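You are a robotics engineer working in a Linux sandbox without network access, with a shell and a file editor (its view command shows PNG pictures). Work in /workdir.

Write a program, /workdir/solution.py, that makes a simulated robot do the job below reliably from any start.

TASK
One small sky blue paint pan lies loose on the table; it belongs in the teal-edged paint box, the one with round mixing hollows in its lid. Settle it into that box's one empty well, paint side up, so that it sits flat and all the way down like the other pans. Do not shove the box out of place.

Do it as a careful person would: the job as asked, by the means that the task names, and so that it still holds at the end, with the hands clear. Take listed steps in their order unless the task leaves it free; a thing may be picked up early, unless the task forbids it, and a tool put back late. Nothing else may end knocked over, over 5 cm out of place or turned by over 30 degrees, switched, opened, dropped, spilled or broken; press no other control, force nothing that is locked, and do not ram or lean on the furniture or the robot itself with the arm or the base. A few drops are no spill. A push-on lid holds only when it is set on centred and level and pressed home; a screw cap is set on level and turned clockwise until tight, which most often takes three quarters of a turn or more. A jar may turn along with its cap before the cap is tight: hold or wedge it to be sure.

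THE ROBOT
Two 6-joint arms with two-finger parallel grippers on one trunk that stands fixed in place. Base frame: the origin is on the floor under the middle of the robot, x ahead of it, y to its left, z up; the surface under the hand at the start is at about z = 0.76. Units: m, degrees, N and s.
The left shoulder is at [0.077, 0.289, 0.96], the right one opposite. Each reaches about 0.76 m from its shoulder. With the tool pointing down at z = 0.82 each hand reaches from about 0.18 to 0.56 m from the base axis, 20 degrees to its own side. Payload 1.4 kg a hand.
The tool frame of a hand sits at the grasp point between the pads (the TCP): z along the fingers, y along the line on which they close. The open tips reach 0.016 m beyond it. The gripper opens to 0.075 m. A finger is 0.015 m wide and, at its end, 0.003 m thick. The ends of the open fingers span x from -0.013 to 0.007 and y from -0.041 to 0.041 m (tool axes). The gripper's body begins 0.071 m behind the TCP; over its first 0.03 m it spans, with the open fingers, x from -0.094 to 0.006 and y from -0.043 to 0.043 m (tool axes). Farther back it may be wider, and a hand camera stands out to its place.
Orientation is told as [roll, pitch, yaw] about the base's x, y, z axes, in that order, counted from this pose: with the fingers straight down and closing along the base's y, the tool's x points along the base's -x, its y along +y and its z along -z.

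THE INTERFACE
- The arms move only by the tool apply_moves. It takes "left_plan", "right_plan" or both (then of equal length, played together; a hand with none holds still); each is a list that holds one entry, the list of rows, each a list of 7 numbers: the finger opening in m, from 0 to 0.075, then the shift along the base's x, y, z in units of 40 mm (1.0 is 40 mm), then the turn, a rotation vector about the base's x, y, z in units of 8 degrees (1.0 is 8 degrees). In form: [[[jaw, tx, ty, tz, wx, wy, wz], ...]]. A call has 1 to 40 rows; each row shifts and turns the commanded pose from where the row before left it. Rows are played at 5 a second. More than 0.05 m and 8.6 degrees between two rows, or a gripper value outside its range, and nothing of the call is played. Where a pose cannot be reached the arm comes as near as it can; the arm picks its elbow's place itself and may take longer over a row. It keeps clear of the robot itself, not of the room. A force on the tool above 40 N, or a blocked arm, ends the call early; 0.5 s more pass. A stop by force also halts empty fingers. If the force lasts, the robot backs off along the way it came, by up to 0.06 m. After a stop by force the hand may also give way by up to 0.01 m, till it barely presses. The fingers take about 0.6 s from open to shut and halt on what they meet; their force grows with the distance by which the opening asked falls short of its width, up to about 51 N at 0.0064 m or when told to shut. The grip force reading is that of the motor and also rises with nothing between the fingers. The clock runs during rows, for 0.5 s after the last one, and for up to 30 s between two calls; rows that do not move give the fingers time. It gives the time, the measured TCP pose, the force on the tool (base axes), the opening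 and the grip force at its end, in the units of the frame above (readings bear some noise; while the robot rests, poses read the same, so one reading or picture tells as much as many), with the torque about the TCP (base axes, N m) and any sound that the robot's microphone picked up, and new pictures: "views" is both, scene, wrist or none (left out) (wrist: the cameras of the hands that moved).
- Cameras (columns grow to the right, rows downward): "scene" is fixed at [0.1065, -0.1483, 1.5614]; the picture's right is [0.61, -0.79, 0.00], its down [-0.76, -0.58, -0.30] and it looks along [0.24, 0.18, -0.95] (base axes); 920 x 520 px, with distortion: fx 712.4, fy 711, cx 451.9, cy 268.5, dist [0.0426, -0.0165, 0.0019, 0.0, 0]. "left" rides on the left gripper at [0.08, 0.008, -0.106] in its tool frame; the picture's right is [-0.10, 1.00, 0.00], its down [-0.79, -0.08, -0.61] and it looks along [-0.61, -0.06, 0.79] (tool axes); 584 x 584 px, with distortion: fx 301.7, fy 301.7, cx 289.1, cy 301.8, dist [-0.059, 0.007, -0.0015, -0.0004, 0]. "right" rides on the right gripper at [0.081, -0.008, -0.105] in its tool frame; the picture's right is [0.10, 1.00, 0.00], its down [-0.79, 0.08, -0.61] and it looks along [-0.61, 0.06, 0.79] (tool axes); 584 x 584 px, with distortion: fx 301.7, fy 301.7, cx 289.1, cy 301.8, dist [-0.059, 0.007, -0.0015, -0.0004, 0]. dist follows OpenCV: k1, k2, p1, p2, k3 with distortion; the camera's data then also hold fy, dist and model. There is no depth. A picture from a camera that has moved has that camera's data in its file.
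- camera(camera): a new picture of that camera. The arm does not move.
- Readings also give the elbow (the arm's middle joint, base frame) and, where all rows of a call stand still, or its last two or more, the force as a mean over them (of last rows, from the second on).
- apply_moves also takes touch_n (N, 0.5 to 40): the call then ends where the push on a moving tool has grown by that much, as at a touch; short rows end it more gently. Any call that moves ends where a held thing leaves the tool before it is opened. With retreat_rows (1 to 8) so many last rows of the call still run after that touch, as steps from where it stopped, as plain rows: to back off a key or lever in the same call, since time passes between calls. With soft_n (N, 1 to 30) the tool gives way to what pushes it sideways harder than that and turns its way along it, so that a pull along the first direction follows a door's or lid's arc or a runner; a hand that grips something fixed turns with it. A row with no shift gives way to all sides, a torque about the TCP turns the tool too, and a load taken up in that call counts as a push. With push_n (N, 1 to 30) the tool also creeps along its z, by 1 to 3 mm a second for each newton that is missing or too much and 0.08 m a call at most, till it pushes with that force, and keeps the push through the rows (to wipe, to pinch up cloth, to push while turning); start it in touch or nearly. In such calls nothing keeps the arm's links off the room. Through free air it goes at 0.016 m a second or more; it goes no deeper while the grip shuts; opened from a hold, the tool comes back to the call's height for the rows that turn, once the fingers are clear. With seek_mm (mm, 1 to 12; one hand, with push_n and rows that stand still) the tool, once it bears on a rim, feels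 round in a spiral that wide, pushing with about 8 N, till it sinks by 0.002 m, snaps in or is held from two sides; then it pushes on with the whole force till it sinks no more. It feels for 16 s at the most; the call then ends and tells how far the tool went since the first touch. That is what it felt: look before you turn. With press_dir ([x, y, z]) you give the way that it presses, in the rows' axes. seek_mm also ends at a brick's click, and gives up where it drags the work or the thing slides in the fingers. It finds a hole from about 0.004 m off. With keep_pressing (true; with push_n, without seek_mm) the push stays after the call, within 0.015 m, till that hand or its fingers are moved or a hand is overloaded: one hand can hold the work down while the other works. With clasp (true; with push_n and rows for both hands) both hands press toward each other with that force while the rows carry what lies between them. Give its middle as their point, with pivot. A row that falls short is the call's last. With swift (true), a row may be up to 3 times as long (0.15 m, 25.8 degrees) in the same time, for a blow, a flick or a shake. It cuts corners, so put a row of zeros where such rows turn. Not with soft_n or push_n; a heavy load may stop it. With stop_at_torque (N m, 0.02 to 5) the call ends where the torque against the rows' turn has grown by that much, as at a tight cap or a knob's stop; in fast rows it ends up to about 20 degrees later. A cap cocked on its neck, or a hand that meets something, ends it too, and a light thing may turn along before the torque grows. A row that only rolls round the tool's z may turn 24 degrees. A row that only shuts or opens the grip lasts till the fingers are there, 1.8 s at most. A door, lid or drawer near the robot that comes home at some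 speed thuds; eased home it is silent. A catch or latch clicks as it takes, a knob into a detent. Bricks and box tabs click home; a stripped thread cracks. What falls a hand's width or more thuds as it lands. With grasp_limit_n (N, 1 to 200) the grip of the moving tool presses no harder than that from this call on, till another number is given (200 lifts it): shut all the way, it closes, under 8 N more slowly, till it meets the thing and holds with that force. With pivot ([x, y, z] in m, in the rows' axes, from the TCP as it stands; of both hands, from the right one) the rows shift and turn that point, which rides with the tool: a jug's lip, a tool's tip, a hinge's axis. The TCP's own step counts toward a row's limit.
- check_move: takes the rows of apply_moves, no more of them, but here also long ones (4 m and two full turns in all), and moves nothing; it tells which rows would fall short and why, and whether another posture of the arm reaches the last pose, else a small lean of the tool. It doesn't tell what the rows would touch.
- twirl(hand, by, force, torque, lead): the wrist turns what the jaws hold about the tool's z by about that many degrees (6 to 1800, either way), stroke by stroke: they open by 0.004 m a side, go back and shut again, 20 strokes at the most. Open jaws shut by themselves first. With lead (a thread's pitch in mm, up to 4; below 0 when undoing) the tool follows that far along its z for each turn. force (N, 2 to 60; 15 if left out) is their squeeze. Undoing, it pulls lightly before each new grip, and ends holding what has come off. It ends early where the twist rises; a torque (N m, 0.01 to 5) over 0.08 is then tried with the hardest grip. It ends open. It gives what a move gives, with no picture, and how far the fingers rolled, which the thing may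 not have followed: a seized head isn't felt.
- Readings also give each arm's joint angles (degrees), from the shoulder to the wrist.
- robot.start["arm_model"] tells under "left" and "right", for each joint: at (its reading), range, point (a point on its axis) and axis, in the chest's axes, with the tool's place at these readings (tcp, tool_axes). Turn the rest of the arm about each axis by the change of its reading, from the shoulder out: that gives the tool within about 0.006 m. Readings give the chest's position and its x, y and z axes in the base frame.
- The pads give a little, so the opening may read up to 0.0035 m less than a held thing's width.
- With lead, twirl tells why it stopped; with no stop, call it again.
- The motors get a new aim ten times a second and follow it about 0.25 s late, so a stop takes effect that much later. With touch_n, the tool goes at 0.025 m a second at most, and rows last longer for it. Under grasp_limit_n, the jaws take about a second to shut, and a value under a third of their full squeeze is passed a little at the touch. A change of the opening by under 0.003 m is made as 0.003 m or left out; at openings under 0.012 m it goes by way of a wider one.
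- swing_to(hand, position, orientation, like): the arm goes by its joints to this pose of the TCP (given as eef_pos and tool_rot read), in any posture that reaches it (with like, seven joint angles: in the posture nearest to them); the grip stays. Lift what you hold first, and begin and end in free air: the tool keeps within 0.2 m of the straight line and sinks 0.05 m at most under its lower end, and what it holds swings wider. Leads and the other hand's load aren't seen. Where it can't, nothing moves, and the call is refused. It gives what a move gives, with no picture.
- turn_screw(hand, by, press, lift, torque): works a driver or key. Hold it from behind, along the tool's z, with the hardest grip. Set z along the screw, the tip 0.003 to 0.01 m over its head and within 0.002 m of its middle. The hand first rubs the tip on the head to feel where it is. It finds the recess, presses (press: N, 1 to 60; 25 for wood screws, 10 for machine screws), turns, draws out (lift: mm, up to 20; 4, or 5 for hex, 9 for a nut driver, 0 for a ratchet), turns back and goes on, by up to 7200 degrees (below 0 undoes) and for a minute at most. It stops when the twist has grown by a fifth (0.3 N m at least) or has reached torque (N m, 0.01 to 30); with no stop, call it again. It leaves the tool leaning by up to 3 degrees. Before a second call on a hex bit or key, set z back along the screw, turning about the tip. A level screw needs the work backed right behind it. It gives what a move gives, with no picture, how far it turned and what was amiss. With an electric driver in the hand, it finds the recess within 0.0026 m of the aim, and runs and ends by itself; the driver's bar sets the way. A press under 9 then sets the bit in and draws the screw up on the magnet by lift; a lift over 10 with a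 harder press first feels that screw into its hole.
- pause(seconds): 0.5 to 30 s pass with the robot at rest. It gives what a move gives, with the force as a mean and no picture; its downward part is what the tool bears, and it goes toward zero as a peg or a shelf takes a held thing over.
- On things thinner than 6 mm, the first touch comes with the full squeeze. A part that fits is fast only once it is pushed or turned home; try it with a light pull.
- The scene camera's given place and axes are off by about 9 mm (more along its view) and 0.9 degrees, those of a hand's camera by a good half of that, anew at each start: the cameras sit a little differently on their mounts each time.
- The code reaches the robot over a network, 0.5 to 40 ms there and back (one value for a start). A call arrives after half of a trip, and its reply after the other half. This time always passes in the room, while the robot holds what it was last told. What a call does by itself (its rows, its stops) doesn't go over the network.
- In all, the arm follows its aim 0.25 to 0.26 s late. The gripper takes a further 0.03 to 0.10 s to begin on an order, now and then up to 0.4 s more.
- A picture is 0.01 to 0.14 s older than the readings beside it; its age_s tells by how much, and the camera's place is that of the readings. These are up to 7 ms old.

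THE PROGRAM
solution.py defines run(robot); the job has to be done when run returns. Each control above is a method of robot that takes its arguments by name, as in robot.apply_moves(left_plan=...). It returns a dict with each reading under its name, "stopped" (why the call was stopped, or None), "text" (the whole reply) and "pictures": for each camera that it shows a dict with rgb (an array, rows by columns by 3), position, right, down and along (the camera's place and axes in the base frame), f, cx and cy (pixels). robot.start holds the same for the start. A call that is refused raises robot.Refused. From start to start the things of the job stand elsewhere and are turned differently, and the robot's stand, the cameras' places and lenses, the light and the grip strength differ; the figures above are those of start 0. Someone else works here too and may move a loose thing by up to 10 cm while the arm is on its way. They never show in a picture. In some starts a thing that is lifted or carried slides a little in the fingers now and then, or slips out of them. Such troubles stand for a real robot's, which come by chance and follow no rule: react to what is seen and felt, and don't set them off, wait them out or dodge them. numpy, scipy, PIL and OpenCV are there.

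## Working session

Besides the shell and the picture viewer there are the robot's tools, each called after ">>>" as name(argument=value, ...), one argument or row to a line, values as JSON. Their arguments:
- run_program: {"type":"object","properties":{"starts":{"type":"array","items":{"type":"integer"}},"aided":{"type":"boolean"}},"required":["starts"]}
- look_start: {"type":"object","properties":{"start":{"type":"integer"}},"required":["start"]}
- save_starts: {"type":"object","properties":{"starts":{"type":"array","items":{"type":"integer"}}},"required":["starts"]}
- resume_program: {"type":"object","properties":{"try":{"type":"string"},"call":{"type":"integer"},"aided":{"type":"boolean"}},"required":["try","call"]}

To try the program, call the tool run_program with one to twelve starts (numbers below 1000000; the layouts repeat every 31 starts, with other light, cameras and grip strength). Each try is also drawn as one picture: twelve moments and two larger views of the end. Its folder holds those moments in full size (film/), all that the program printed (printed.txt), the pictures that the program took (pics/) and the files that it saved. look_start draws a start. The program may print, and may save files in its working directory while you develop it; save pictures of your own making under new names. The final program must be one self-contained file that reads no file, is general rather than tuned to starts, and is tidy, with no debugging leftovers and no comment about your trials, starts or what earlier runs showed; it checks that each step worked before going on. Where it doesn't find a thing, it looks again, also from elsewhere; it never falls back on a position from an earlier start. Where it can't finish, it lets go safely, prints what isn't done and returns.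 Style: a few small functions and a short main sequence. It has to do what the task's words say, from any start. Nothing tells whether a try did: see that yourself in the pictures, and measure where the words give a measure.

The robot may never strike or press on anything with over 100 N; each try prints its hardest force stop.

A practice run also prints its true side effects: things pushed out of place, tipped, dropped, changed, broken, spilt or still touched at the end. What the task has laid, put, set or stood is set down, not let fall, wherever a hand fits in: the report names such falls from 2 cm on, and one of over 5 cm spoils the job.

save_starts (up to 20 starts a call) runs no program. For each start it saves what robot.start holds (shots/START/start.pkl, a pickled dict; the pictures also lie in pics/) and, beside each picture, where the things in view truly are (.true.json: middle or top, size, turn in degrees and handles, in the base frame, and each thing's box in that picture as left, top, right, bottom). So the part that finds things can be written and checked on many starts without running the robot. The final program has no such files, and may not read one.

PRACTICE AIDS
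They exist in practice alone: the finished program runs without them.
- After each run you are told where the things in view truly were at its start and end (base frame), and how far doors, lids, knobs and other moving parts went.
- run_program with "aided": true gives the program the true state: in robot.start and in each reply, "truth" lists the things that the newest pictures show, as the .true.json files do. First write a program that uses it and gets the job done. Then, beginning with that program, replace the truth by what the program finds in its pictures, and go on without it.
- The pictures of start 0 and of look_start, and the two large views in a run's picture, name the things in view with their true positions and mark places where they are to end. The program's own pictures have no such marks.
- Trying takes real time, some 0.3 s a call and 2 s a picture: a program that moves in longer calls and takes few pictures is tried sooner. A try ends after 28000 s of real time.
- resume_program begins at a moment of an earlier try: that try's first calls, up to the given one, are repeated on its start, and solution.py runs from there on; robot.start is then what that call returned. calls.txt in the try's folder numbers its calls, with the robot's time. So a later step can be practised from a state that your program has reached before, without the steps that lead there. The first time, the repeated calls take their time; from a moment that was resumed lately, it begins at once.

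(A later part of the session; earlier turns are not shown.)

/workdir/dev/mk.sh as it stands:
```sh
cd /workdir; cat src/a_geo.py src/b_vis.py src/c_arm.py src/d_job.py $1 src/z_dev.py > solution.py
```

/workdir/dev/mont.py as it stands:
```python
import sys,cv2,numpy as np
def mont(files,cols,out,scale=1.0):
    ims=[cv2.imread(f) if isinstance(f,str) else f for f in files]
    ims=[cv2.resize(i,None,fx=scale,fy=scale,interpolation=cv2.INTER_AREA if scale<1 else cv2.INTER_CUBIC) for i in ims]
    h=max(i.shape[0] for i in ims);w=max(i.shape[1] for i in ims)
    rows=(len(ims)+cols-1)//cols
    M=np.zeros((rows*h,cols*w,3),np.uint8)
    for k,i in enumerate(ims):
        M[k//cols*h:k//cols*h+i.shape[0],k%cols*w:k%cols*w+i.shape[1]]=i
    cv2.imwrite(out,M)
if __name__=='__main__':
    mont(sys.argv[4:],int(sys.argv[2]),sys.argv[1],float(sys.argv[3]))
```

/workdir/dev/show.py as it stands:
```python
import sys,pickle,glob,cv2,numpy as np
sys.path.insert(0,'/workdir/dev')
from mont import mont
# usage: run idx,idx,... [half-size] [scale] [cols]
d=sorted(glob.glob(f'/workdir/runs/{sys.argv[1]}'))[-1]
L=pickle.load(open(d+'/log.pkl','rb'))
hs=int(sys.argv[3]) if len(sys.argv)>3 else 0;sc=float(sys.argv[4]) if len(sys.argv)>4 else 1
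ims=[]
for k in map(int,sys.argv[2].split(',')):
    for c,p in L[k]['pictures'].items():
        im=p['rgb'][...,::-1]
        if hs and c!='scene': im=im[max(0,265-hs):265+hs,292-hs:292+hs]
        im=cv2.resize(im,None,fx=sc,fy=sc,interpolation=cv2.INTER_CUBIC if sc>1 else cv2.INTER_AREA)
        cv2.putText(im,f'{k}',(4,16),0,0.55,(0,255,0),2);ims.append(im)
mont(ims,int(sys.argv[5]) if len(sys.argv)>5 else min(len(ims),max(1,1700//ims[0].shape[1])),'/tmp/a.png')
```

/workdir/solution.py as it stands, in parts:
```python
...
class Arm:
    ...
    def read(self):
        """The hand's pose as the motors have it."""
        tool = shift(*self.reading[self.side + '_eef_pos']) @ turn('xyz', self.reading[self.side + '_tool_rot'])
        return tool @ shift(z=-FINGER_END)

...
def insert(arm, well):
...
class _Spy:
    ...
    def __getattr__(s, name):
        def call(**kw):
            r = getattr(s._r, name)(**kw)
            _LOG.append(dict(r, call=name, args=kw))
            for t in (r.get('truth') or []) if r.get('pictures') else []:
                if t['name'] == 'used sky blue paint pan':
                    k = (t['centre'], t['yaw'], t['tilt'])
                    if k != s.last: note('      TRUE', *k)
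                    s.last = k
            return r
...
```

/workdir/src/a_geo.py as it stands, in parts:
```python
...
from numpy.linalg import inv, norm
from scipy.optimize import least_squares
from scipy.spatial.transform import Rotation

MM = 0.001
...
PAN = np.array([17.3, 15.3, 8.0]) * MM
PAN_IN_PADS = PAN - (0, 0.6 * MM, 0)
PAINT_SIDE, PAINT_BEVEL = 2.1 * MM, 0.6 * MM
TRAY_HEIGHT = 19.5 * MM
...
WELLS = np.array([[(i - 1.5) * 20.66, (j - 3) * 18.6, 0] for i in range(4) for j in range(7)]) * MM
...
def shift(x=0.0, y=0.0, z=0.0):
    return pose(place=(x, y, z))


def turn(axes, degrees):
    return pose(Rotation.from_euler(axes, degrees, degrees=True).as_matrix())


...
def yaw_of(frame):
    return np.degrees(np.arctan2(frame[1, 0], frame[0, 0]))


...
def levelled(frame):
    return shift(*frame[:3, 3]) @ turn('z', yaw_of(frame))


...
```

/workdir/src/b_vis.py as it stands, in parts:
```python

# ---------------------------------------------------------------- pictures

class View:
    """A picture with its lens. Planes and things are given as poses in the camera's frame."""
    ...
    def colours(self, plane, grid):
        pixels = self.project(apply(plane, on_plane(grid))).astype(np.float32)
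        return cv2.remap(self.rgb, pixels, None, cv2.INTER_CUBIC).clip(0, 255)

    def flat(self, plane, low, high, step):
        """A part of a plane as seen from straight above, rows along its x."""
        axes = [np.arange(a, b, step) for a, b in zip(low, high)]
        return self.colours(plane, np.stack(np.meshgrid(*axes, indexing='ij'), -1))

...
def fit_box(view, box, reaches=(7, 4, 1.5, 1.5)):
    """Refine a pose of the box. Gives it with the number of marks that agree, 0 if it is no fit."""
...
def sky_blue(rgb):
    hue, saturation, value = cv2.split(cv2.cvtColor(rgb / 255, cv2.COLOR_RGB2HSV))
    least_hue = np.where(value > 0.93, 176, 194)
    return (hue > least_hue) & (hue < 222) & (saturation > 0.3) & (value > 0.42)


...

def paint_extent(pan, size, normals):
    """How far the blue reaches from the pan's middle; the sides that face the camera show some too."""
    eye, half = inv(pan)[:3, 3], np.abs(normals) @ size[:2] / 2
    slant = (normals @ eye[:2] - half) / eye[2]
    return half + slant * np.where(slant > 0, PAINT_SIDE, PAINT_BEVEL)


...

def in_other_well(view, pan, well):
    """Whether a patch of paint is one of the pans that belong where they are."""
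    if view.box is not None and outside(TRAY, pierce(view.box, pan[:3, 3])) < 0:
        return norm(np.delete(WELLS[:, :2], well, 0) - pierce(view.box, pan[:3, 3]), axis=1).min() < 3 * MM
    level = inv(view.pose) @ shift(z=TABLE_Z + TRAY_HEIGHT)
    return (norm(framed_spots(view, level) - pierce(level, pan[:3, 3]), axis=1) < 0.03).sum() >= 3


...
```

```bash
cd /workdir && grep -E "TROUBLE|CHOICE" runs/011_start6/notes.txt runs/011_start22/notes.txt | cut -c1-200; head -100 runs/011_start6/notes.txt | cut -c1-190
```

```text
runs/011_start6/notes.txt:[16] CHOICE right [('right', np.float64(1.0012797686513466)), ('left', np.float64(1.0018033963471396))]
runs/011_start6/notes.txt:[65] TROUBLE the pan does not go into the well
runs/011_start6/notes.txt:[75] CHOICE right [('right', np.float64(0.0006734628157351402)), ('left', np.float64(0.004006046767814467))]
runs/011_start6/notes.txt:[127] TROUBLE the pan does not go into the well
runs/011_start6/notes.txt:[137] CHOICE right [('right', np.float64(0.01411700961514756)), ('left', np.float64(0.003478171532077803))]
runs/011_start6/notes.txt:[197] TROUBLE the pan does not go into the well
runs/011_start6/notes.txt:[207] CHOICE right [('right', np.float64(0.032569603477239015)), ('left', np.float64(0.028103696465991864))]
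runs/011_start6/notes.txt:[251] TROUBLE the pan does not go into the well
runs/011_start6/notes.txt:[261] CHOICE right [('right', np.float64(0.026911021127442338)), ('left', np.float64(0.02590693344451045))]
runs/011_start6/notes.txt:[317] TROUBLE the pan does not go into the well
runs/011_start6/notes.txt:[327] CHOICE right [('right', np.float64(0.02222124157931923)), ('left', np.float64(0.004385300643299793))]
runs/011_start6/notes.txt:[369] TROUBLE the pan does not go into the well
runs/011_start6/notes.txt:[379] CHOICE right [('right', np.float64(0.0276223310251026)), ('left', np.float64(0.019795831088375463))]
runs/011_start22/notes.txt:[12] CHOICE right [('right', np.float64(0.12472085035372125)), ('left', np.float64(0.1287949492201586))]
runs/011_start22/notes.txt:[22] TROUBLE the pan is not where it was seen
runs/011_start22/notes.txt:[25] CHOICE right [('right', np.float64(12.015987612944167)), ('left', np.float64(0.21344904818214064))]
runs/011_start22/notes.txt:[36] TROUBLE the pan is not where it was seen
runs/011_start22/notes.txt:[39] CHOICE right [('right', np.float64(12.033175117790291)), ('left', np.float64(0.21224496288429293))]
runs/011_start22/notes.txt:[47] TROUBLE the pan is not where it was seen
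runs/011_start22/notes.txt:[50] CHOICE right [('right', np.float64(12.015410208084033)), ('left', np.float64(0.1878434464365463))]
runs/011_start22/notes.txt:[64] TROUBLE the pan is not where it was seen
runs/011_start22/notes.txt:[67] CHOICE right [('right', np.float64(12.02247128743714)), ('left', np.float64(0.16152117993334955))]
runs/011_start22/notes.txt:[81] TROUBLE the fingers have missed the pan
runs/011_start22/notes.txt:[84] CHOICE right [('right', np.float64(12.033345462595685)), ('left', np.float64(0.16449079984275036))]
runs/011_start22/notes.txt:[104] TROUBLE the pan is not where it was seen
runs/011_start22/notes.txt:[107] CHOICE right [('right', np.float64(12.000313718415702)), ('left', np.float64(0.18745723115408408))]
runs/011_start22/notes.txt:[115] TROUBLE the pan is not where it was seen
runs/011_start22/notes.txt:[118] CHOICE right [('right', np.float64(12.023431318270498)), ('left', np.float64(0.15088498684483972))]
runs/011_start22/notes.txt:[132] TROUBLE the pan is not where it was seen
[3]       TRUE [0.292, -0.024, 0.764] 60.00 0
[3] look right 42 hand [ 337.11 -173.82  902.40] [-0.51  0.28 -6.43] box [ 311.90 -178.62  766.95] askew [-0.48  0.93 -6.54]
[5] look right 0 hand [ 385.72 -172.75  820.60] [ 0.08 -0.14 -0.13] box [ 311.90 -178.62  766.95] askew [-0.48  0.93 -6.54]
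[7] look right 0 hand [ 388.77 -172.28  810.60] [-0.02  0.06 -0.13] box [ 311.90 -178.62  766.95] askew [-0.48  0.93 -6.54]
[7] eye [-63.53 -19.26 103.83] [5.02]
[9] look right 0 hand [ 388.09 -172.42  811.80] [-0.12  0.36 -0.14] box [ 311.90 -178.62  766.95] askew [-0.48  0.93 -6.54]
[9] eye [-83.24 -14.24 132.78] [0.11]
[11] look right 0 hand [ 391.33 -172.18  807.50] [-0.02 -0.14 -0.13] box [ 311.90 -178.62  766.95] askew [-0.48  0.93 -6.54]
[11] eye [-82.76 -14.05 132.27] [0.00]
[13] look right 42 hand [ 338.92 -186.99  885.80] [ 0.14  0.38 -0.03] box [ 306.55 -184.37  778.02] askew [-0.28  1.00 -6.53]
[13] well None
[15] look right 42 hand [ 338.39 -185.00  851.51] [ 0.57 -0.76 -0.02] box [ 307.08 -184.07  777.70] askew [-0.11  0.80 -6.53]
[15] well None
[16] look right 42 hand [ 338.39 -185.00  851.51] [ 0.54 -0.73 -0.01] box [ 307.10 -184.11  777.75] askew [-0.12  0.84 -6.52]
[16]    fits [(array([289.30, -35.90, 784.40]), np.float64(0.04)), (array([293.10, -17.30, 761.50]), np.float64(0.02))]
[16] CHOICE right [('right', np.float64(1.0012797686513466)), ('left', np.float64(1.0018033963471396))]
[19] look right 37 hand [290.31 -25.58 831.10] [ -0.25   0.39 -29.94] box [ 303.50 -181.18  779.26] askew [-0.33  1.51 -6.53]
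[19]    fits [(array([289.40, -19.30, 765.40]), np.float64(0.4)), (array([287.50, -18.80, 771.30]), np.float64(0.04))]
[19] pan [287.53 -18.77 771.31] 150.96 in hand [ -5.49   4.87 -59.80] [   0.48    0.52 -179.10]
[21]    ease miss [-0.58 -0.45  0.40] [ 0.00 -0.12 -0.18] sag [0.00 0.00 0.00]
[22] look right 34 hand [286.95 -19.22 793.71] [ -0.03   0.02 -29.15] box [ 303.01 -180.84  779.87] askew [-0.26  1.64 -6.45]
[22]    fits [(array([290.00, -19.20, 763.50]), np.float64(0.38)), (array([286.30, -18.10, 772.10]), np.float64(0.03))]
[22] pan [286.30 -18.07 772.12] 150.30 in hand [ -1.12   0.70 -21.59] [ -0.01  -0.06 179.45]
[23]    ease miss [0.80 0.71 0.89] [ 0.18 -0.22 -0.20] sag [-0.17 -0.14  0.12]
[24]    ease miss [0.98 0.82 3.19] [ 0.23 -0.13 -0.21] sag [-0.17 -0.14  0.12]
[25] look right 29 hand [287.28 -17.24 761.91] [  0.17  -0.06 -29.22] box [ 303.34 -180.65  779.74] askew [-0.30  1.72 -6.43]
[25]    fits [(array([293.30, -20.00, 759.30]), np.float64(0.33)), (array([288.60, -18.50, 767.90]), np.float64(0.03))]
[25] pan [288.56 -18.47 767.94] 150.92 in hand [ 1.72 -0.43  6.03] [  -0.02   -0.28 -179.86]
[26]    ease miss [-0.87 -0.13 -2.10] [-0.00  0.24  0.22] sag [-0.17 -0.14  0.12]
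[27] look right 30 hand [287.70 -18.60 763.81] [ -0.10   0.16 -28.72] box [ 304.08 -181.52  779.69] askew [-0.38  1.71 -6.32]
[27]    fits [(array([293.80, -20.90, 759.30]), np.float64(0.34)), (array([289.10, -19.40, 768.10]), np.float64(0.03))]
[27] pan [289.13 -19.39 768.08] 150.79 in hand [ 1.63 -0.02  4.28] [ -0.21  -0.21 179.51]
[28] grip 14.90 15.90
[28] held [0.87 1.93 4.25] [ 0.43 -0.23 -0.26]
[31]       TRUE [0.293, -0.139, 0.798] 90.00 0
[31] look right 37 hand [ 292.17 -137.11  796.70] [-0.19  0.03  0.60] box [ 307.18 -183.86  778.42] askew [-0.36  1.02 -6.21]
[31]   held [1.82 0.38 4.24] [0.44 1.00 0.24] 0.04 OFF [-2.68 10.08 14.53] [0.24 1.03 0.45] 14.90
[32]    ease miss [-0.04  0.21  0.66] [0.04 0.03 0.16] sag [-0.43 -0.17 -0.51]
[33]       TRUE [0.295, -0.141, 0.789] 90.00 1
[33] look right 35 hand [ 294.76 -138.64  786.81] [-0.25 -0.97  0.30] box [ 307.03 -183.77  778.16] askew [-0.24  0.95 -6.22]
[33]   held [1.82 0.38 4.24] [0.43 1.57 0.30] 0.05 OFF [0.03 8.44 4.92] [0.18 0.60 0.21] 14.90
[34]    ease miss [1.37 0.64 2.84] [ 0.17 -0.10 -0.18] sag [-0.44 -0.11 -0.31]
[35]       TRUE [0.297, -0.141, 0.784] 90.00 2
[35] look right 35 hand [ 295.95 -138.12  781.71] [-0.14 -1.67 -0.31] box [ 306.62 -183.03  778.08] askew [-0.13  0.90 -6.43]
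[35]   held [1.86 0.38 4.24] [0.44 1.56 0.42] 0.04 OFF [ 1.72  8.20 -0.07] [ 0.29 -0.12 -0.27] 14.90
[36]    ease miss [-0.49 -0.57 -0.01] [ 0.09  0.09 -0.18] sag [-0.44 -0.11 -0.31]
[37]    ease miss [-0.67  0.80 -0.81] [0.01 0.20 0.02] sag [-0.59 -0.28 -0.32]
[38]       TRUE [0.295, -0.148, 0.785] 90.00 2
[38] look right 36 hand [ 293.68 -145.51  782.91] [-0.54 -1.43  0.08] box [ 306.72 -183.64  778.15] askew [-0.26  0.89 -6.34]
[38]   held [1.81 0.36 4.31] [0.44 1.64 0.44] 0.03 OFF [-0.78  1.40  1.11] [-0.11  0.22  0.13] 14.90
[39]    ease miss [-0.35  0.53  0.22] [-0.01  0.12  0.13] sag [-0.80 -0.04 -0.56]
[40]       TRUE [0.295, -0.149, 0.786] 90.00 2
[40] look right 36 hand [ 294.10 -146.38  783.91] [-0.33 -1.50  0.16] box [ 306.99 -183.45  778.30] askew [-0.16  0.87 -6.25]
[40]   held [1.79 0.36 4.31] [0.44 1.76 0.54] 0.04 OFF [-0.66  0.35  1.97] [0.10 0.26 0.31] 14.90
[41]    ease miss [ 0.31 -0.49  0.18] [-0.00  0.06  0.21] sag [-0.90  0.12 -0.49]
[42]       TRUE [0.296, -0.15, 0.786] 90.00 2
[42] look right 35 hand [ 295.04 -147.20  784.11] [-0.46 -1.66 -0.05] box [ 306.99 -183.63  778.33] askew [-0.22  0.82 -6.36]
[42]   held [1.81 0.35 4.31] [0.44 1.63 0.64] 0.03 OFF [ 0.31 -0.32  2.15] [-0.03 -0.03  0.21] 14.90
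[43]    ease miss [1.43 0.34 2.25] [ 0.17 -0.13  0.11] sag [-0.81 -0.03 -0.44]
[44]       TRUE [0.297, -0.149, 0.783] 90.00 2
[44] look right 35 hand [ 296.16 -146.57  781.21] [-0.36 -1.67 -0.15] box [ 306.97 -183.49  778.20] askew [-0.17  0.91 -6.36]
[44]   held [1.80 0.35 4.31] [0.43 1.99 0.47] 0.04 OFF [ 1.40  0.17 -0.62] [ 0.07  0.32 -0.06] 14.90
[45]    ease miss [-0.98 -0.61 -0.10] [0.00 0.30 0.10] sag [-0.81 -0.03 -0.44]
[46]    ease miss [ 0.78 -0.25 -0.31] [-0.03  0.12 -0.06] sag [-1.10 -0.21 -0.47]
[47]       TRUE [0.297, -0.15, 0.785] 90.00 2
[47] look right 35 hand [ 295.62 -146.99  783.52] [-0.45 -1.91 -0.24] box [ 306.43 -183.22  778.44] askew [-0.18  0.86 -6.46]
[47]   held [1.82 0.37 4.31] [0.44 1.66 0.49] 0.03 OFF [ 1.48 -0.52  1.44] [-0.02 -0.25 -0.14] 14.90
[48]    ease miss [ 0.03 -0.22 -0.17] [-0.02  0.25 -0.04] sag [-0.87 -0.29 -0.56]
[49]       TRUE [0.295, -0.15, 0.786] 90.00 2
[49] look right 35 hand [ 294.18 -146.71  783.91] [-0.48 -1.44 -0.14] box [ 306.35 -182.98  778.60] askew [-0.22  0.86 -6.45]
[49]   held [1.82 0.36 4.31] [0.44 1.58 0.52] 0.03 OFF [ 0.10 -0.47  1.66] [-0.05  0.15 -0.01] 14.90
[50]    ease miss [-0.84 -0.81 -0.03] [-0.15  0.34 -0.11] sag [-0.86 -0.35 -0.61]
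[51]       TRUE [0.294, -0.15, 0.786] 90.00 1
[51] look right 31 hand [ 293.13 -147.04  784.11] [-0.61 -1.21 -0.19] box [ 306.68 -183.38  778.37] askew [-0.23  0.89 -6.40]
[51]   held [1.81 0.36 4.31] [0.44 1.85 0.58] 0.03 OFF [-1.34 -0.41  2.09] [-0.18  0.64  0.00] 14.90
[52]    ease miss [-0.42  0.03 -0.09] [-0.08  0.34  0.11] sag [-1.11 -0.59 -0.62]
[53]       TRUE [0.295, -0.149, 0.786] 90.00 2
[53] look right 35 hand [ 294.01 -146.60  783.91] [-0.45 -1.46 -0.05] box [ 306.61 -183.32  778.31] askew [-0.15  0.91 -6.36]
[53]   held [1.80 0.37 4.31] [0.43 2.04 0.49] 0.04 OFF [-0.41 -0.01  1.95] [-0.02  0.58  0.05] 14.90
[54]    ease miss [ 0.69  0.10 -0.22] [-0.02 -0.02  0.06] sag [-1.24 -0.58 -0.65]
[55]       TRUE [0.296, -0.15, 0.786] 90.00 2
[55] look right 35 hand [ 295.07 -146.49  783.72] [-0.40 -2.10 -0.15] box [ 306.44 -182.93  778.48] askew [-0.12  0.84 -6.46]
[55]   held [1.82 0.36 4.31] [0.44 1.52 0.51] 0.03 OFF [ 0.96 -0.30  1.62] [ 0.03 -0.58 -0.02] 14.90
[56]    ease miss [-0.07 -0.25 -0.01] [-0.06  0.12  0.07] sag [-1.03 -0.55 -0.72]
[57]       TRUE [0.295, -0.149, 0.786] 90.00 2
[57] look right 35 hand [ 294.08 -146.43  784.21] [-0.57 -1.36 -0.09] box [ 306.51 -183.17  778.61] askew [-0.17  0.92 -6.50]
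[57]   held [1.82 0.36 4.31] [0.44 1.73 0.60] 0.04 OFF [-0.19 -0.01  1.96] [-0.14  0.37  0.12] 14.90
[58]    ease miss [ 0.95 -0.16  1.87] [-0.04 -0.03  0.12] sag [-1.05 -0.63 -0.72]
[59]       TRUE [0.296, -0.149, 0.783] 90.00 2
[59] look right 35 hand [ 295.09 -146.19  781.22] [-0.43 -1.76  0.01] box [ 306.51 -183.20  778.25] askew [-0.14  0.90 -6.40]
[59]   held [1.82 0.35 4.31] [0.44 1.60 0.42] 0.03 OFF [ 0.87  0.26 -0.67] [-0.00 -0.16  0.04] 14.90
[60]    ease miss [ 0.32  0.06 -0.50] [-0.10  0.30 -0.01] sag [-1.05 -0.63 -0.72]
[61]    ease miss [ 0.05 -0.25  0.12] [ 0.00  0.24 -0.16] sag [-0.96 -0.61 -0.87]
[62]       TRUE [0.295, -0.149, 0.786] 90.00 2
[62] look right 35 hand [ 294.28 -146.71  784.01] [-0.45 -1.45 -0.11] box [ 306.81 -183.77  778.30] askew [-0.20  0.83 -6.32]
[62]   held [1.81 0.36 4.31] [0.44 1.82 0.59] 0.03 OFF [-0.30  0.32  2.06] [-0.02  0.37  0.09] 14.90
[63]    ease miss [1.30 0.95 2.38] [ 0.07  0.07 -0.10] sag [-0.94 -0.68 -0.84]
[64]       TRUE [0.297, -0.149, 0.783] 90.00 2
[64] look right 35 hand [ 295.86 -146.07  781.31] [-0.40 -1.71 -0.29] box [ 306.92 -183.45  778.35] askew [-0.21  0.88 -6.31]
[64]   held [1.82 0.36 4.31] [0.43 2.05 0.38] 0.03 OFF [ 1.17  0.62 -0.67] [ 0.04  0.34 -0.30] 14.90
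```

```bash
cd /workdir && grep -E "OFF" runs/011_start6/notes.txt | awk '{print}' | python3 -c "
import sys,re
for l in sys.stdin:
    m=re.search(r'OFF \[(.*?)\] \[(.*?)\]',l);v=[float(x) for x in m.group(1).split()]
    if v[2]<0.7: print(l.split()[0],v,m.group(2))
"; tail -22 runs/011_start6/notes.txt | cut -c1-190; grep -E "in hand" runs/011_start6/notes.txt | cut -c1-150 | head -30
```

```text
[35] [1.72, 8.2, -0.07]  0.29 -0.12 -0.27
[44] [1.4, 0.17, -0.62]  0.07  0.32 -0.06
[59] [0.87, 0.26, -0.67] -0.00 -0.16  0.04
[64] [1.17, 0.62, -0.67]  0.04  0.34 -0.30
[108] [1.91, 0.37, -0.56]  0.10 -0.07 -0.12
[119] [0.73, 0.18, -0.55] -0.02  0.50 -0.02
[126] [1.12, 0.91, -0.13]  0.10 -0.12 -0.10
[155] [3.17, 9.07, 0.49]  0.22 -0.05  0.04
[166] [1.85, 1.25, 0.05]  0.35 -0.46 -0.16
[181] [2.96, 1.25, -0.2]  0.42 -0.35 -0.12
[196] [1.39, 0.57, -0.55]  0.04 -0.20  0.17
[225] [1.78, 8.7, 0.38] 0.21 0.07 0.03
[230] [1.06, 0.31, -0.58] -0.03  0.13  0.04
[235] [1.2, 1.33, -0.16]  0.13  0.07 -0.13
[250] [1.97, 0.14, -0.62]  0.02 -0.44 -0.02
[294] [0.95, 0.33, -0.66]  0.07  0.30 -0.07
[303] [1.87, 1.55, -0.23]  0.21 -0.02 -0.10
[316] [0.65, 0.76, -0.64] -0.11  0.42 -0.10
[352] [0.97, 0.03, -0.89]  0.06  0.51 -0.09
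[361] [2.01, 1.32, -0.19]  0.32 -0.62 -0.25
[368] [2.36, 1.16, -0.2]  0.35 -0.71 -0.05
[397] [2.27, 8.44, 0.34]  0.20  0.03 -0.00
[404] [1.45, 1.62, -0.06]  0.21 -0.19  0.02
[413] [1.35, 0.68, -0.51]  0.09  0.42 -0.02
[425] [0.37, 0.86, -3.64] -0.00  0.48  0.08
[427] [0.45, 0.81, -2.42] -0.15  0.92  0.06
[420]   held [1.17 0.38 2.53] [0.22 1.76 0.80] 0.04 OFF [-0.02 -0.64  1.62] [-0.16  0.23 -0.10] 14.90
[421]    ease miss [-0.49  0.41  0.33] [-0.06  0.23 -0.10] sag [-0.66 -0.87 -0.87]
[422]       TRUE [0.295, -0.149, 0.786] 90.00 2
[422] look right 35 hand [ 294.23 -145.65  785.91] [-0.27 -1.58 -0.64] box [ 306.15 -182.53  778.43] askew [-0.16  0.90 -6.56]
[422]   held [1.19 0.38 2.53] [0.22 1.51 0.69] 0.04 OFF [-0.20  0.12  2.04] [-0.04 -0.07 -0.34] 14.90
[423]    ease miss [1.09 0.26 1.34] [ 0.06 -0.07 -0.03] sag [-0.81 -0.75 -0.77]
[424]    ease miss [0.69 0.56 1.84] [ 0.06 -0.07 -0.13] sag [-0.81 -0.75 -0.77]
[425]       TRUE [0.296, -0.148, 0.78] 90.00 2
[425] look right 35 hand [ 295.13 -145.22  780.21] [-0.22 -1.51 -0.28] box [ 306.38 -182.82  778.42] askew [-0.19  0.98 -6.40]
[425]   held [1.17 0.38 2.53] [0.22 2.00 0.75] 0.04 OFF [ 0.37  0.86 -3.64] [-0.00  0.48  0.08] 14.90
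[426]    ease miss [0.28 0.27 0.50] [-0.10  0.10 -0.10] sag [-0.81 -0.75 -0.77]
[427]       TRUE [0.296, -0.148, 0.782] 90.00 2
[427] look right 36 hand [ 295.40 -144.85  781.41] [-0.37 -1.43 -0.42] box [ 306.51 -182.42  778.39] askew [-0.24  0.99 -6.44]
[427]   held [1.16 0.38 2.53] [0.22 2.35 0.87] 0.04 OFF [ 0.45  0.81 -2.42] [-0.15  0.92  0.06] 14.90
[429]    ease miss [-0.12 -0.13  0.90] [-0.10  0.10 -0.00] sag [-0.81 -0.75 -0.77]
[431]       TRUE [0.296, -0.149, 0.775] 90.00 0
[431] look right 39 hand [ 295.14 -145.06  795.01] [-0.03 -0.58  0.61] box [ 306.85 -183.65  778.00] askew [-0.34  0.97 -6.20]
[431] seat [ 2.28  0.29 -2.74] [0.41 7.16 0.11] 0.04 [0.70 0.05]
[433] look right 42 hand [ 346.91 -146.57  799.00] [ 0.03 -0.37  0.45] box [ 307.22 -184.66  777.93] askew [-0.31  1.02 -6.26]
[433] seat [ 0.81  0.20 -1.43] [0.47 9.89 0.23] 0.07 [0.49 0.08]
[435] look right 35 hand [ 268.19 -148.32  792.20] [-0.34  0.24  0.29] box [ 306.13 -182.00  778.59] askew [-0.52  1.01 -6.51]
[435] seat [ 3.15  0.38 -3.04] [ 0.05  7.22 -0.01] 0.06 [0.86 0.04]
[19] pan [287.53 -18.77 771.31] 150.96 in hand [ -5.49   4.87 -59.80] [   0.48    0.52 -179.10]
[22] pan [286.30 -18.07 772.12] 150.30 in hand [ -1.12   0.70 -21.59] [ -0.01  -0.06 179.45]
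[25] pan [288.56 -18.47 767.94] 150.92 in hand [ 1.72 -0.43  6.03] [  -0.02   -0.28 -179.86]
[27] pan [289.13 -19.39 768.08] 150.79 in hand [ 1.63 -0.02  4.28] [ -0.21  -0.21 179.51]
[78] pan [296.87 -50.18 770.60] -179.69 in hand [  0.75   0.43 -57.20] [ -0.05  -1.06 179.95]
[81] pan [296.39 -49.52 769.61] -178.73 in hand [ -1.27   0.25 -24.29] [   0.24    0.06 -179.07]
[83] pan [296.75 -48.84 768.35] -179.50 in hand [-1.93 -0.03  6.85] [  -0.24   -0.25 -179.66]
[85] pan [296.84 -48.41 767.78] -179.93 in hand [0.54 1.16 4.18] [ -0.69  -0.21 179.96]
[140] pan [295.68 -50.52 770.55] 179.83 in hand [  4.43   2.41 -55.95] [ -1.41  -1.63 179.77]
[143] pan [295.58 -49.70 768.86] 179.48 in hand [ -0.41  -0.12 -25.14] [ -0.23   0.37 179.57]
[145] pan [294.60 -48.97 768.04] 179.80 in hand [-3.23 -0.87  7.15] [  0.40   0.36 179.98]
[147] pan [294.95 -48.75 767.83] 179.39 in hand [1.11 1.15 3.23] [ -0.46  -0.43 179.74]
[210] pan [295.89 -50.22 770.39] -179.33 in hand [  2.42   0.74 -57.08] [ -1.10  -0.92 179.79]
[213] pan [295.72 -49.77 768.84] -179.86 in hand [  0.01   0.59 -23.66] [ -0.55  -0.02 179.36]
[215] pan [295.55 -48.77 767.62] -179.08 in hand [-2.04 -0.46  6.62] [  -0.24   -0.45 -179.77]
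[217] pan [295.31 -48.69 767.98] 179.96 in hand [-0.08  0.71  3.48] [ -0.58  -0.27 179.43]
[264] pan [296.99 -49.26 770.07] -179.25 in hand [  1.79   0.33 -59.12] [ -0.81  -1.04 179.72]
[267] pan [296.98 -48.58 768.80] 179.75 in hand [  0.04   0.67 -24.21] [ -0.57  -0.01 179.02]
[269] pan [296.63 -47.63 768.09] -179.61 in hand [-2.68 -0.30  6.89] [  0.22   0.31 179.84]
[271] pan [296.43 -47.49 767.71] 179.29 in hand [-0.76  0.74  3.61] [ -0.50  -0.45 178.92]
[330] pan [298.31 -49.15 770.52] -179.00 in hand [  0.96  -0.89 -57.49] [   0.29    1.12 -179.54]
[333] pan [299.00 -48.57 768.30] -179.74 in hand [  1.00   0.51 -24.50] [ -0.58   0.12 179.35]
[335] pan [298.32 -47.45 768.36] -179.98 in hand [-3.19 -1.12  6.87] [  0.36   0.43 179.19]
[337] pan [298.29 -47.37 768.18] -179.96 in hand [-0.53  0.30  2.47] [ -0.53  -0.28 179.37]
[382] pan [295.83 -49.55 770.25] 179.52 in hand [  1.31   0.81 -58.04] [ -0.28  -1.03 178.70]
[385] pan [294.97 -48.89 769.52] 179.80 in hand [ -2.31  -0.37 -24.39] [   0.01   -0.44 -179.81]
[387] pan [294.99 -48.05 767.77] 179.89 in hand [-1.93  0.21  6.67] [  -0.32   -0.43 -179.33]
[389] pan [295.02 -47.93 767.71] 179.61 in hand [1.10 1.28 2.92] [   0.64    0.36 -179.85]
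```

```bash
cd /workdir && sed -n 1,50p runs/011_start22/notes.txt | sed 's/np.float64//g; s/array//g' | cut -c1-170;  python3 dev/show.py '011*22' 18,22,36,47,64,80,104,115 48 4.2 4
```

```text
[3]       TRUE [0.334, 0.033, 0.764] 94.00 0
[3] look right 42 hand [ 328.11 -135.07  901.50] [1.20 0.08 0.61] box [ 307.92 -137.37  776.88] askew [ 1.20 -0.08  0.31]
[5] look right 0 hand [ 381.38 -131.00  830.40] [0.42 0.13 0.01] box [ 307.92 -137.37  776.88] askew [ 1.20 -0.08  0.31]
[5] eye [-81.27  -6.26 124.12] [0.20]
[7] look right 0 hand [ 385.38 -131.75  820.90] [ 0.22  0.13 -0.09] box [ 307.92 -137.37  776.88] askew [ 1.20 -0.08  0.31]
[7] eye [-80.99  -6.21 123.86] [0.20]
[9] look right 42 hand [ 340.04 -134.50  885.90] [0.37 0.02 0.15] box [ 306.27 -135.31  779.58] askew [ 1.19 -0.03  0.36]
[9] well None
[11] look right 42 hand [ 339.21 -133.21  853.50] [ 0.75 -0.54  0.12] box [ 306.43 -134.52  778.89] askew [ 1.28 -0.04  0.33]
[11] well None
[12] look right 42 hand [ 339.11 -133.24  853.40] [ 0.73 -0.54  0.13] box [ 306.40 -134.55  778.85] askew [ 1.35 -0.08  0.34]
[12]    fits [(([328.90,  21.20, 784.60]), (0.03)), (([336.00,  36.70, 765.80]), (0.02))]
[12] CHOICE right [('right', (0.12472085035372125)), ('left', (0.1287949492201586))]
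[15]       TRUE [0.304, -0.029, 0.764] 97.00 0
[15] look right 0 hand [336.07  35.46 832.10] [ 0.45 -0.41  4.03] box [ 306.40 -134.55  778.85] askew [ 1.35 -0.08  0.34]
[15]    fits [(([304.40, -25.90, 767.20]), (0.07)), (([299.80, -22.30, 784.30]), (0.06))]
[15] pan [299.80 -22.28 784.27] 101.31 in hand [-40.59 -55.41 -47.11] [ 0.04  0.69 97.28]
[17] look right 24 hand [299.41 -23.26 843.61] [  0.03   1.92 100.92] box [ 304.41 -133.06  782.76] askew [1.51 1.07 0.20]
[17]    fits [(([305.20, -32.90, 792.80]), (0.03)), (([302.90, -25.30, 770.40]), (0.02))]
[17] pan [302.92 -25.28 770.41] -173.56 in hand [ -1.31  -4.74 -73.14] [-1.85  0.13 85.51]
[19]    ease miss [-0.72  0.78  0.50] [0.03 0.03 0.26] sag [0.00 0.00 0.00]
[20] look right 19 hand [302.31 -24.50 792.81] [ 0.05 -0.00 96.70] box [ 304.41 -133.06  782.76] askew [1.51 1.07 0.20]
[20]    fits [(([303.40, -24.90, 770.50]), (0.05)), (([305.00, -33.40, 787.30]), (0.06))]
[20] pan [303.37 -24.88 770.47] 6.17 in hand [ -0.52  -1.02 -22.33] [ -0.05   0.00 -90.53]
[21]    ease miss [0.99 0.92 4.34] [ 0.16 -0.15  0.16] sag [-0.21  0.23  0.15]
[22] look right 19 hand [304.49 -23.86 763.81] [-0.09 -0.33 96.60] box [ 304.41 -133.06  782.76] askew [1.51 1.07 0.20]
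[22]    fits []
[22] TROUBLE the pan is not where it was seen
[25] look right 24 hand [300.97 -29.49 826.71] [-0.32  1.77 96.87] box [ 304.45 -133.21  782.66] askew [1.47 1.04 0.34]
[25]    fits [(([302.60, -25.40, 770.30]), (0.04)), (([304.40, -34.00, 791.10]), (0.04))]
[25] CHOICE right [('right', (12.015987612944167)), ('left', (0.21344904818214064))]
[28] look right 22 hand [302.31 -25.78 826.61] [-0.28  0.83 96.40] box [ 304.59 -132.83  782.82] askew [1.40 1.11 0.38]
[28]    fits [(([304.40, -33.00, 790.40]), (0.03)), (([302.70, -24.80, 769.90]), (0.04))]
[28] pan [304.42 -33.04 790.39] 97.93 in hand [ -7.02  -1.52 -36.29] [-0.39 -0.67  1.53]
[30]    ease miss [-0.06 -0.01 -0.79] [-0.22  0.14  0.16] sag [-0.21  0.23  0.15]
[31] look right 24 hand [304.36 -33.05 811.61] [ 0.03  0.31 98.17] box [ 305.27 -133.44  782.48] askew [1.46 1.11 0.47]
[31]    fits [(([303.20, -24.80, 768.70]), (0.03)), (([305.40, -34.20, 787.80]), (0.04))]
[31] pan [303.20 -24.84 768.68] 5.22 in hand [  8.41  -0.18 -42.90] [ -0.04  -0.30 -92.96]
[33]    ease miss [-0.87 -2.13 -0.57] [-0.30  0.30  0.06] sag [-0.23  0.23 -0.09]
[34] look right 20 hand [302.15 -26.57 790.21] [-0.05  0.40 95.28] box [ 305.27 -133.44  782.48] askew [1.46 1.11 0.47]
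[34]    fits [(([303.40, -24.70, 769.30]), (0.03)), (([304.80, -33.40, 785.80]), (0.04))]
[34] pan [303.38 -24.70 769.26] 5.27 in hand [  1.85  -1.47 -20.93] [  0.03  -0.39 -90.01]
[35]    ease miss [1.41 2.08 5.75] [ 0.25 -0.25  0.14] sag [-0.49 -0.41 -0.26]
[36] look right 17 hand [304.78 -22.62 764.01] [-0.01 -0.40 95.36] box [ 305.27 -133.44  782.48] askew [1.46 1.11 0.47]
[36]    fits []
[36] TROUBLE the pan is not where it was seen
[39] look right 22 hand [300.88 -28.54 826.41] [-0.19  1.44 95.36] box [ 304.54 -133.25  782.68] askew [1.51 0.91 0.34]
[39]    fits [(([304.30, -34.10, 791.50]), (0.04)), (([302.80, -25.40, 770.50]), (0.03))]
[39] CHOICE right [('right', (12.033175117790291)), ('left', (0.21224496288429293))]
[42] look right 22 hand [301.41 -27.08 826.51] [-0.16  1.37 95.82] box [ 304.64 -132.60  782.61] askew [1.47 1.07 0.29]
```

View /tmp/a.png

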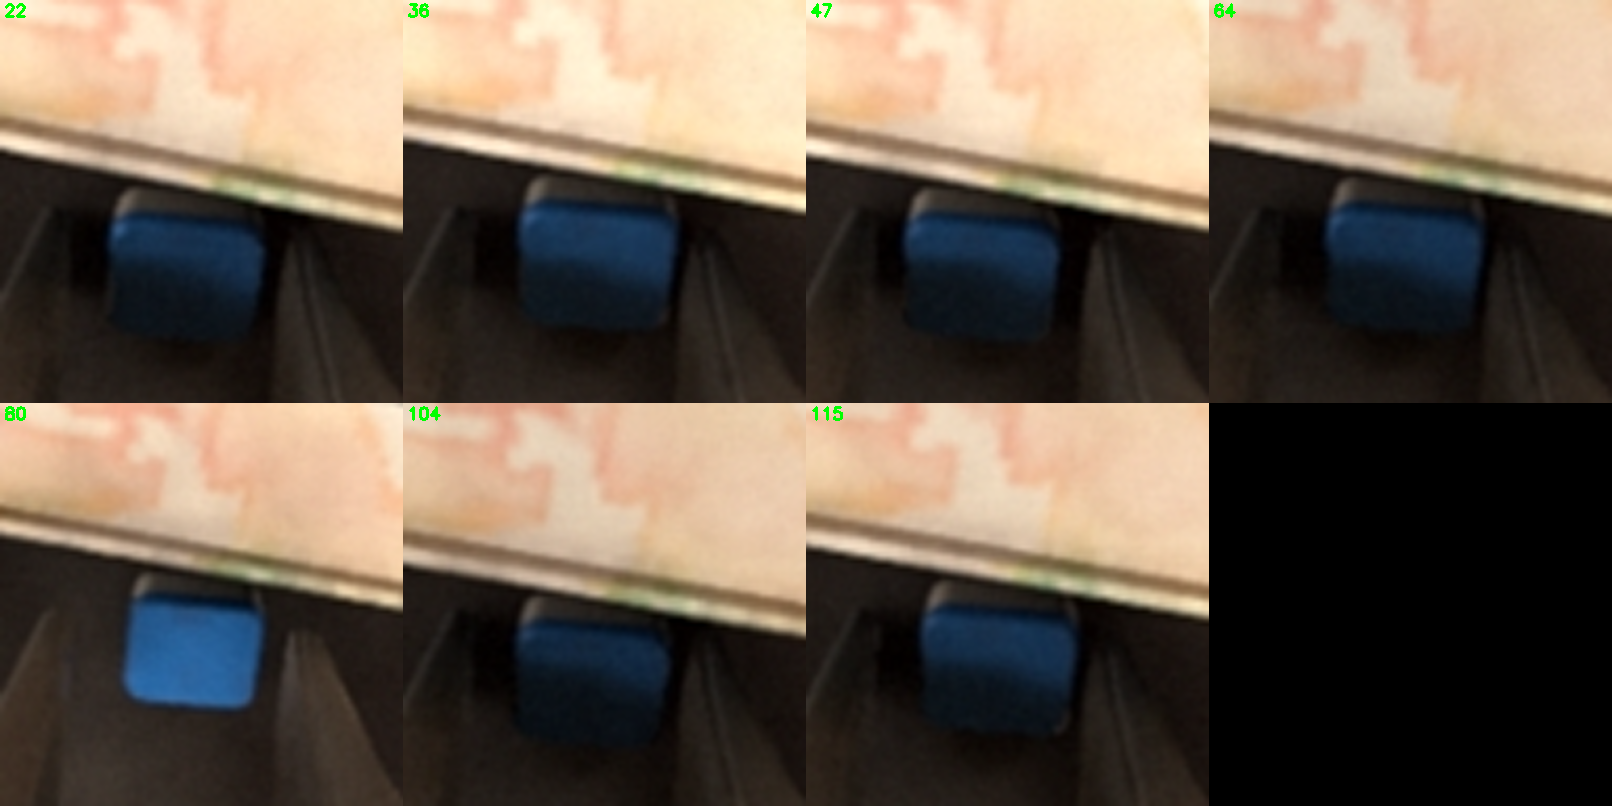

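```bash
cd /workdir && python3 - <<'E'
b=open('src/b_vis.py').read()
i=b.index('def paint_extent');j=b.index('def in_other_well')
b=b[:i]+'''def edge_gaps(view, pan, reach):
    """How far outside its due place the paint ends, at seven points on each of its four edges.

    The sides that face the camera are blue at the top too, so there the hue alone counts."""
    eye, half = inv(pan)[:3, 3], np.abs(EDGES) @ PAN[:2] / 2
    slant = (EDGES @ eye[:2] - half) / eye[2]
    due = half + slant * np.where(slant > 0, PAINT_SIDE, PAINT_BEVEL)
    gaps = np.zeros((4, len(ALONG)))
    for k, (x, y) in enumerate(EDGES):
        grid = np.outer(ALONG, (-y, x))[:, None] + np.outer(due[k] + np.linspace(-reach, reach, 31), (x, y))
        rgb = view.colours(pan, grid)
        blue = (rgb[..., 2:] - rgb[..., :1]) / (rgb[..., 2:] + rgb[..., :1] + 30)
        tone = blue if slant[k] > 0.3 else (rgb / 255) ** GAMMA
        inner, outer = tone[:, :4].mean(1, keepdims=True), tone[:, -4:].mean(1, keepdims=True)
        share = ((tone - outer) * (inner - outer)).sum(2) / (((inner - outer) ** 2).sum(2) + 1e-9)
        gaps[k] = np.clip(3 * (share - 0.5), -0.5, 0.5).mean(1) * 31 / 15 * reach
    return gaps


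def fit_pan(view, pan):
    """Refine a pose of the pan from the outline of its paint. Gives it with the misfit."""
    for reach in (3, 3, 2, 2):
        gaps = edge_gaps(view, pan, reach * MM)
        gap = np.median(gaps, 1)
        pan = pan @ shift(*gap @ EDGES / 2) @ turn('z', -np.degrees(gaps.mean(0) @ ALONG / (ALONG @ ALONG)))
        pan[:3, 3] /= 1 + gap.sum() / PAN[:2].sum()
    return pan, np.abs(gaps).mean()


'''+b[j:]
b=b.replace("""    hue, saturation, value = cv2.split(cv2.cvtColor(rgb / 255, cv2.COLOR_RGB2HSV))
    least_hue = np.where(value > 0.93, 176, 194)
    return (hue > least_hue) & (hue < 222) & (saturation > 0.3) & (value > 0.42)""","""    hue, saturation, value = cv2.split(cv2.cvtColor(rgb / 255, cv2.COLOR_RGB2HSV))
    least_hue = np.where(value > 0.93, 176, 194)
    return (hue > least_hue) & (hue < 224) & ((saturation - 0.25) * value > 0.05)""")
open('src/b_vis.py','w').write(b)
a=open('src/a_geo.py').read()
a=a.replace("PAN_IN_PADS = PAN - (0, 0.6 * MM, 0)\n","EDGES = np.array([[1, 0], [0, 1], [-1, 0], [0, -1]])\nALONG = np.linspace(-4, 4, 7) * MM\nGAMMA = 2.2\n")
a=a.replace("from scipy.optimize import least_squares\n","")
open('src/a_geo.py','w').write(a)
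E
bash dev/mk.sh; cat > dev/pc3.py <<'E'
import sys,pickle,glob
sys.path.insert(0,'/workdir')
from solution import *
import solution as S
for d,idx in (('runs/011_start6',[16,19,22,25,27,78,81,83,85,140,143,145,147]),('runs/011_start22',[12,17,20,22,31,34,36,47,64,80])):
  L=pickle.load(open(d+'/log.pkl','rb'))
  for i in idx:
    l=L[i];v=View(l['pictures']['right']);b=l['box']
    w=[t for t in L[0]['truth'] if 'well' in t['name']][0]['top']
    t=[t for t in l['truth'] if t['name']=='used sky blue paint pan'][0]
    B=shift(w[0]+0.01033,w[1]-0.0372,0.7795)
    if b is None: b,_=fit_box(v,inv(l['cam'])@lastB)
    else: lastB=l['cam']@b
    P=inv(B)@shift(*t['centre'])@shift(z=4*MM)@turn('z',t['yaw']-90)
    o=[i,v.flat(b@P,(-.004,-.004),(.004,.004),MM).mean((0,1)).round().astype(int)]
    for S.GAMMA in (1,2.2):
        p,m=fit_pan(v,b@P);q,m2=fit_pan(v,b@P@turn('z',90))
        o+=['|',(inv(b@P)@p)[:3,3]/MM,round(yaw_of(inv(b@P)@p),1),round(m/MM,2),round(m2/MM,2)]
    print(*o)
L=pickle.load(open('runs/011_start6/log.pkl','rb'))
for i in [31,33,35,38,44,59,425,427]:
    l=L[i];v=View(l['pictures']['right']);h=levelled(L[i]['held']);h[1,3]=0
    o=[i]
    for S.GAMMA in (1,2.2): o+=[np.median(edge_gaps(v,inv(l['eye'])@h,2*MM),1)/MM]
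    print(*o)
for i in [431,433,435]:
    l=L[i];v=View(l['pictures']['right'])
    o=[i]
    for S.GAMMA in (1,2.2): o+=[np.median(edge_gaps(v,l['box']@shift(*WELLS[12]),r*MM),1)/MM for r in (1.2,2)]
    print(*o)
E
python3 dev/pc3.py; python3 dev/show.py '011*6' 425,431,433,435 100 2 4
```

```text
16 [ 67 164 247] | [ 2.72 -5.90  8.03] 2.3 0.16 0.77 | [-0.70  3.20 -3.61] 0.4 0.32 0.53
19 [ 84 172 249] | [-0.05  0.29  1.28] 0.3 0.04 0.89 | [ 1.80  0.76 -3.73] 0.1 0.08 0.97
22 [ 98 188 255] | [ 0.33  0.42 -0.07] -0.1 0.04 0.94 | [ 1.66  0.71 -2.78] -0.2 0.05 0.99
25 [ 37  97 155] | [ 1.81  0.72 -2.24] 0.6 0.07 0.92 | [ 3.06  0.95 -4.25] 0.3 0.11 0.99
27 [ 43 104 165] | [ 1.86  0.61 -2.37] 0.6 0.06 0.92 | [ 3.18  0.87 -4.56] 0.2 0.1 0.98
78 [ 71 146 218] | [-0.05 -0.38  0.63] -0.4 0.03 0.91 | [ 1.71 -0.10 -3.67] -0.4 0.1 0.98
81 [ 91 177 254] | [ 0.54 -0.28 -0.67] 0.7 0.04 0.94 | [ 1.94 -0.02 -3.63] 0.7 0.06 0.98
83 [ 64 114 172] | [ 1.26 -0.12 -1.63] -0.0 0.09 1.0 | [ 2.34  0.10 -3.45] 0.0 0.12 1.02
85 [ 70 118 177] | [ 1.71 -0.00 -2.47] 0.0 0.09 0.93 | [ 2.84  0.21 -4.41] 0.3 0.11 0.98
140 [ 87 175 253] | [ 1.04  0.18 -0.43] 0.4 0.03 0.89 | [ 2.93  0.52 -5.08] 0.4 0.06 0.94
143 [ 84 161 236] | [ 1.28  0.31 -0.90] -0.0 0.06 0.96 | [ 2.76  0.61 -3.98] -0.0 0.1 1.0
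145 [ 71 125 189] | [ 1.53  0.39 -1.13] 0.5 0.07 0.99 | [ 2.51  0.54 -2.80] 0.7 0.11 1.03
147 [ 75 125 186] | [ 2.38  0.51 -2.55] 0.4 0.11 1.0 | [ 3.40  0.72 -4.29] 0.6 0.14 1.01
12 [ 61 148 224] | [-1.77 -4.45  5.78] 1.1 0.2 0.71 | [ 0.02 -0.93  1.20] 0.9 0.19 0.72
17 [ 58 138 212] | [ 0.81 -1.29  2.77] 0.2 0.24 0.7 | [ 0.50  0.71 -2.97] 0.3 0.31 0.62
20 [ 48 116 182] | [ 0.81 -1.32  2.02] 0.3 0.17 0.8 | [ 0.73  0.38 -1.36] 0.4 0.22 0.76
22 [16 29 43] | [ 0.85 -0.60  0.44] 3.0 0.28 0.74 | [ 0.73  1.04 -2.12] 1.2 0.3 0.66
31 [ 47 115 180] | [ 0.28 -0.88  1.10] -0.7 0.24 0.72 | [ 0.07  1.30 -3.35] -0.7 0.3 0.65
34 [ 42 103 162] | [ 0.39 -0.88  1.06] -0.6 0.19 0.77 | [ 0.37  0.87 -2.31] -0.6 0.24 0.72
36 [19 37 55] | [ 0.31 -0.57  0.36] 3.7 0.32 0.77 | [ 0.19  0.94 -2.05] 3.9 0.35 0.71
47 [15 27 39] | [ 0.15 -0.09 -0.47] 0.8 0.21 0.72 | [-0.09  2.26 -4.16] 0.9 0.33 0.64
64 [15 30 46] | [-0.01  0.01 -0.54] 4.2 0.37 0.74 | [-0.12  1.30 -2.60] 3.7 0.39 0.69
80 [ 41  99 157] | [ 0.25 -1.37  1.71] -0.3 0.2 0.76 | [ 0.05  0.56 -1.49] -0.3 0.26 0.7
31 [ 0.64 -0.00 -1.19 -0.61] [ 0.94 -0.12 -1.19 -0.74]
33 [-0.16 -0.01 -0.12 -0.60] [ 0.07 -0.13 -0.12 -0.75]
35 [-0.13 -0.05 -0.12 -0.58] [ 0.12 -0.18 -0.12 -0.74]
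38 [-0.22 -0.03 -0.07 -0.58] [ 0.07 -0.16 -0.07 -0.73]
44 [-0.26 -0.04 -0.08 -0.59] [-0.02 -0.14 -0.08 -0.73]
59 [-0.20 -0.04 -0.08 -0.60] [ 0.11 -0.14 -0.08 -0.75]
425 [-0.11 -0.05 -0.02 -0.64] [ 0.11 -0.16 -0.02 -0.78]
427 [-0.18 -0.05 -0.06 -0.63] [ 0.03 -0.16 -0.06 -0.77]
431 [ 0.61  0.77 -0.79  0.66] [ 0.70  0.87 -0.86  0.69] [ 0.72  0.83 -0.79  0.74] [ 0.86  0.96 -0.86  0.79]
433 [0.56 0.78 0.12 0.63] [0.54 0.92 0.14 0.66] [0.67 0.87 0.22 0.72] [0.69 1.02 0.25 0.76]
435 [ 0.53  0.78 -0.35  0.60] [ 0.75  0.90 -0.79  0.56] [ 0.60  0.82 -0.35  0.67] [ 0.91  0.95 -0.79  0.65]
```

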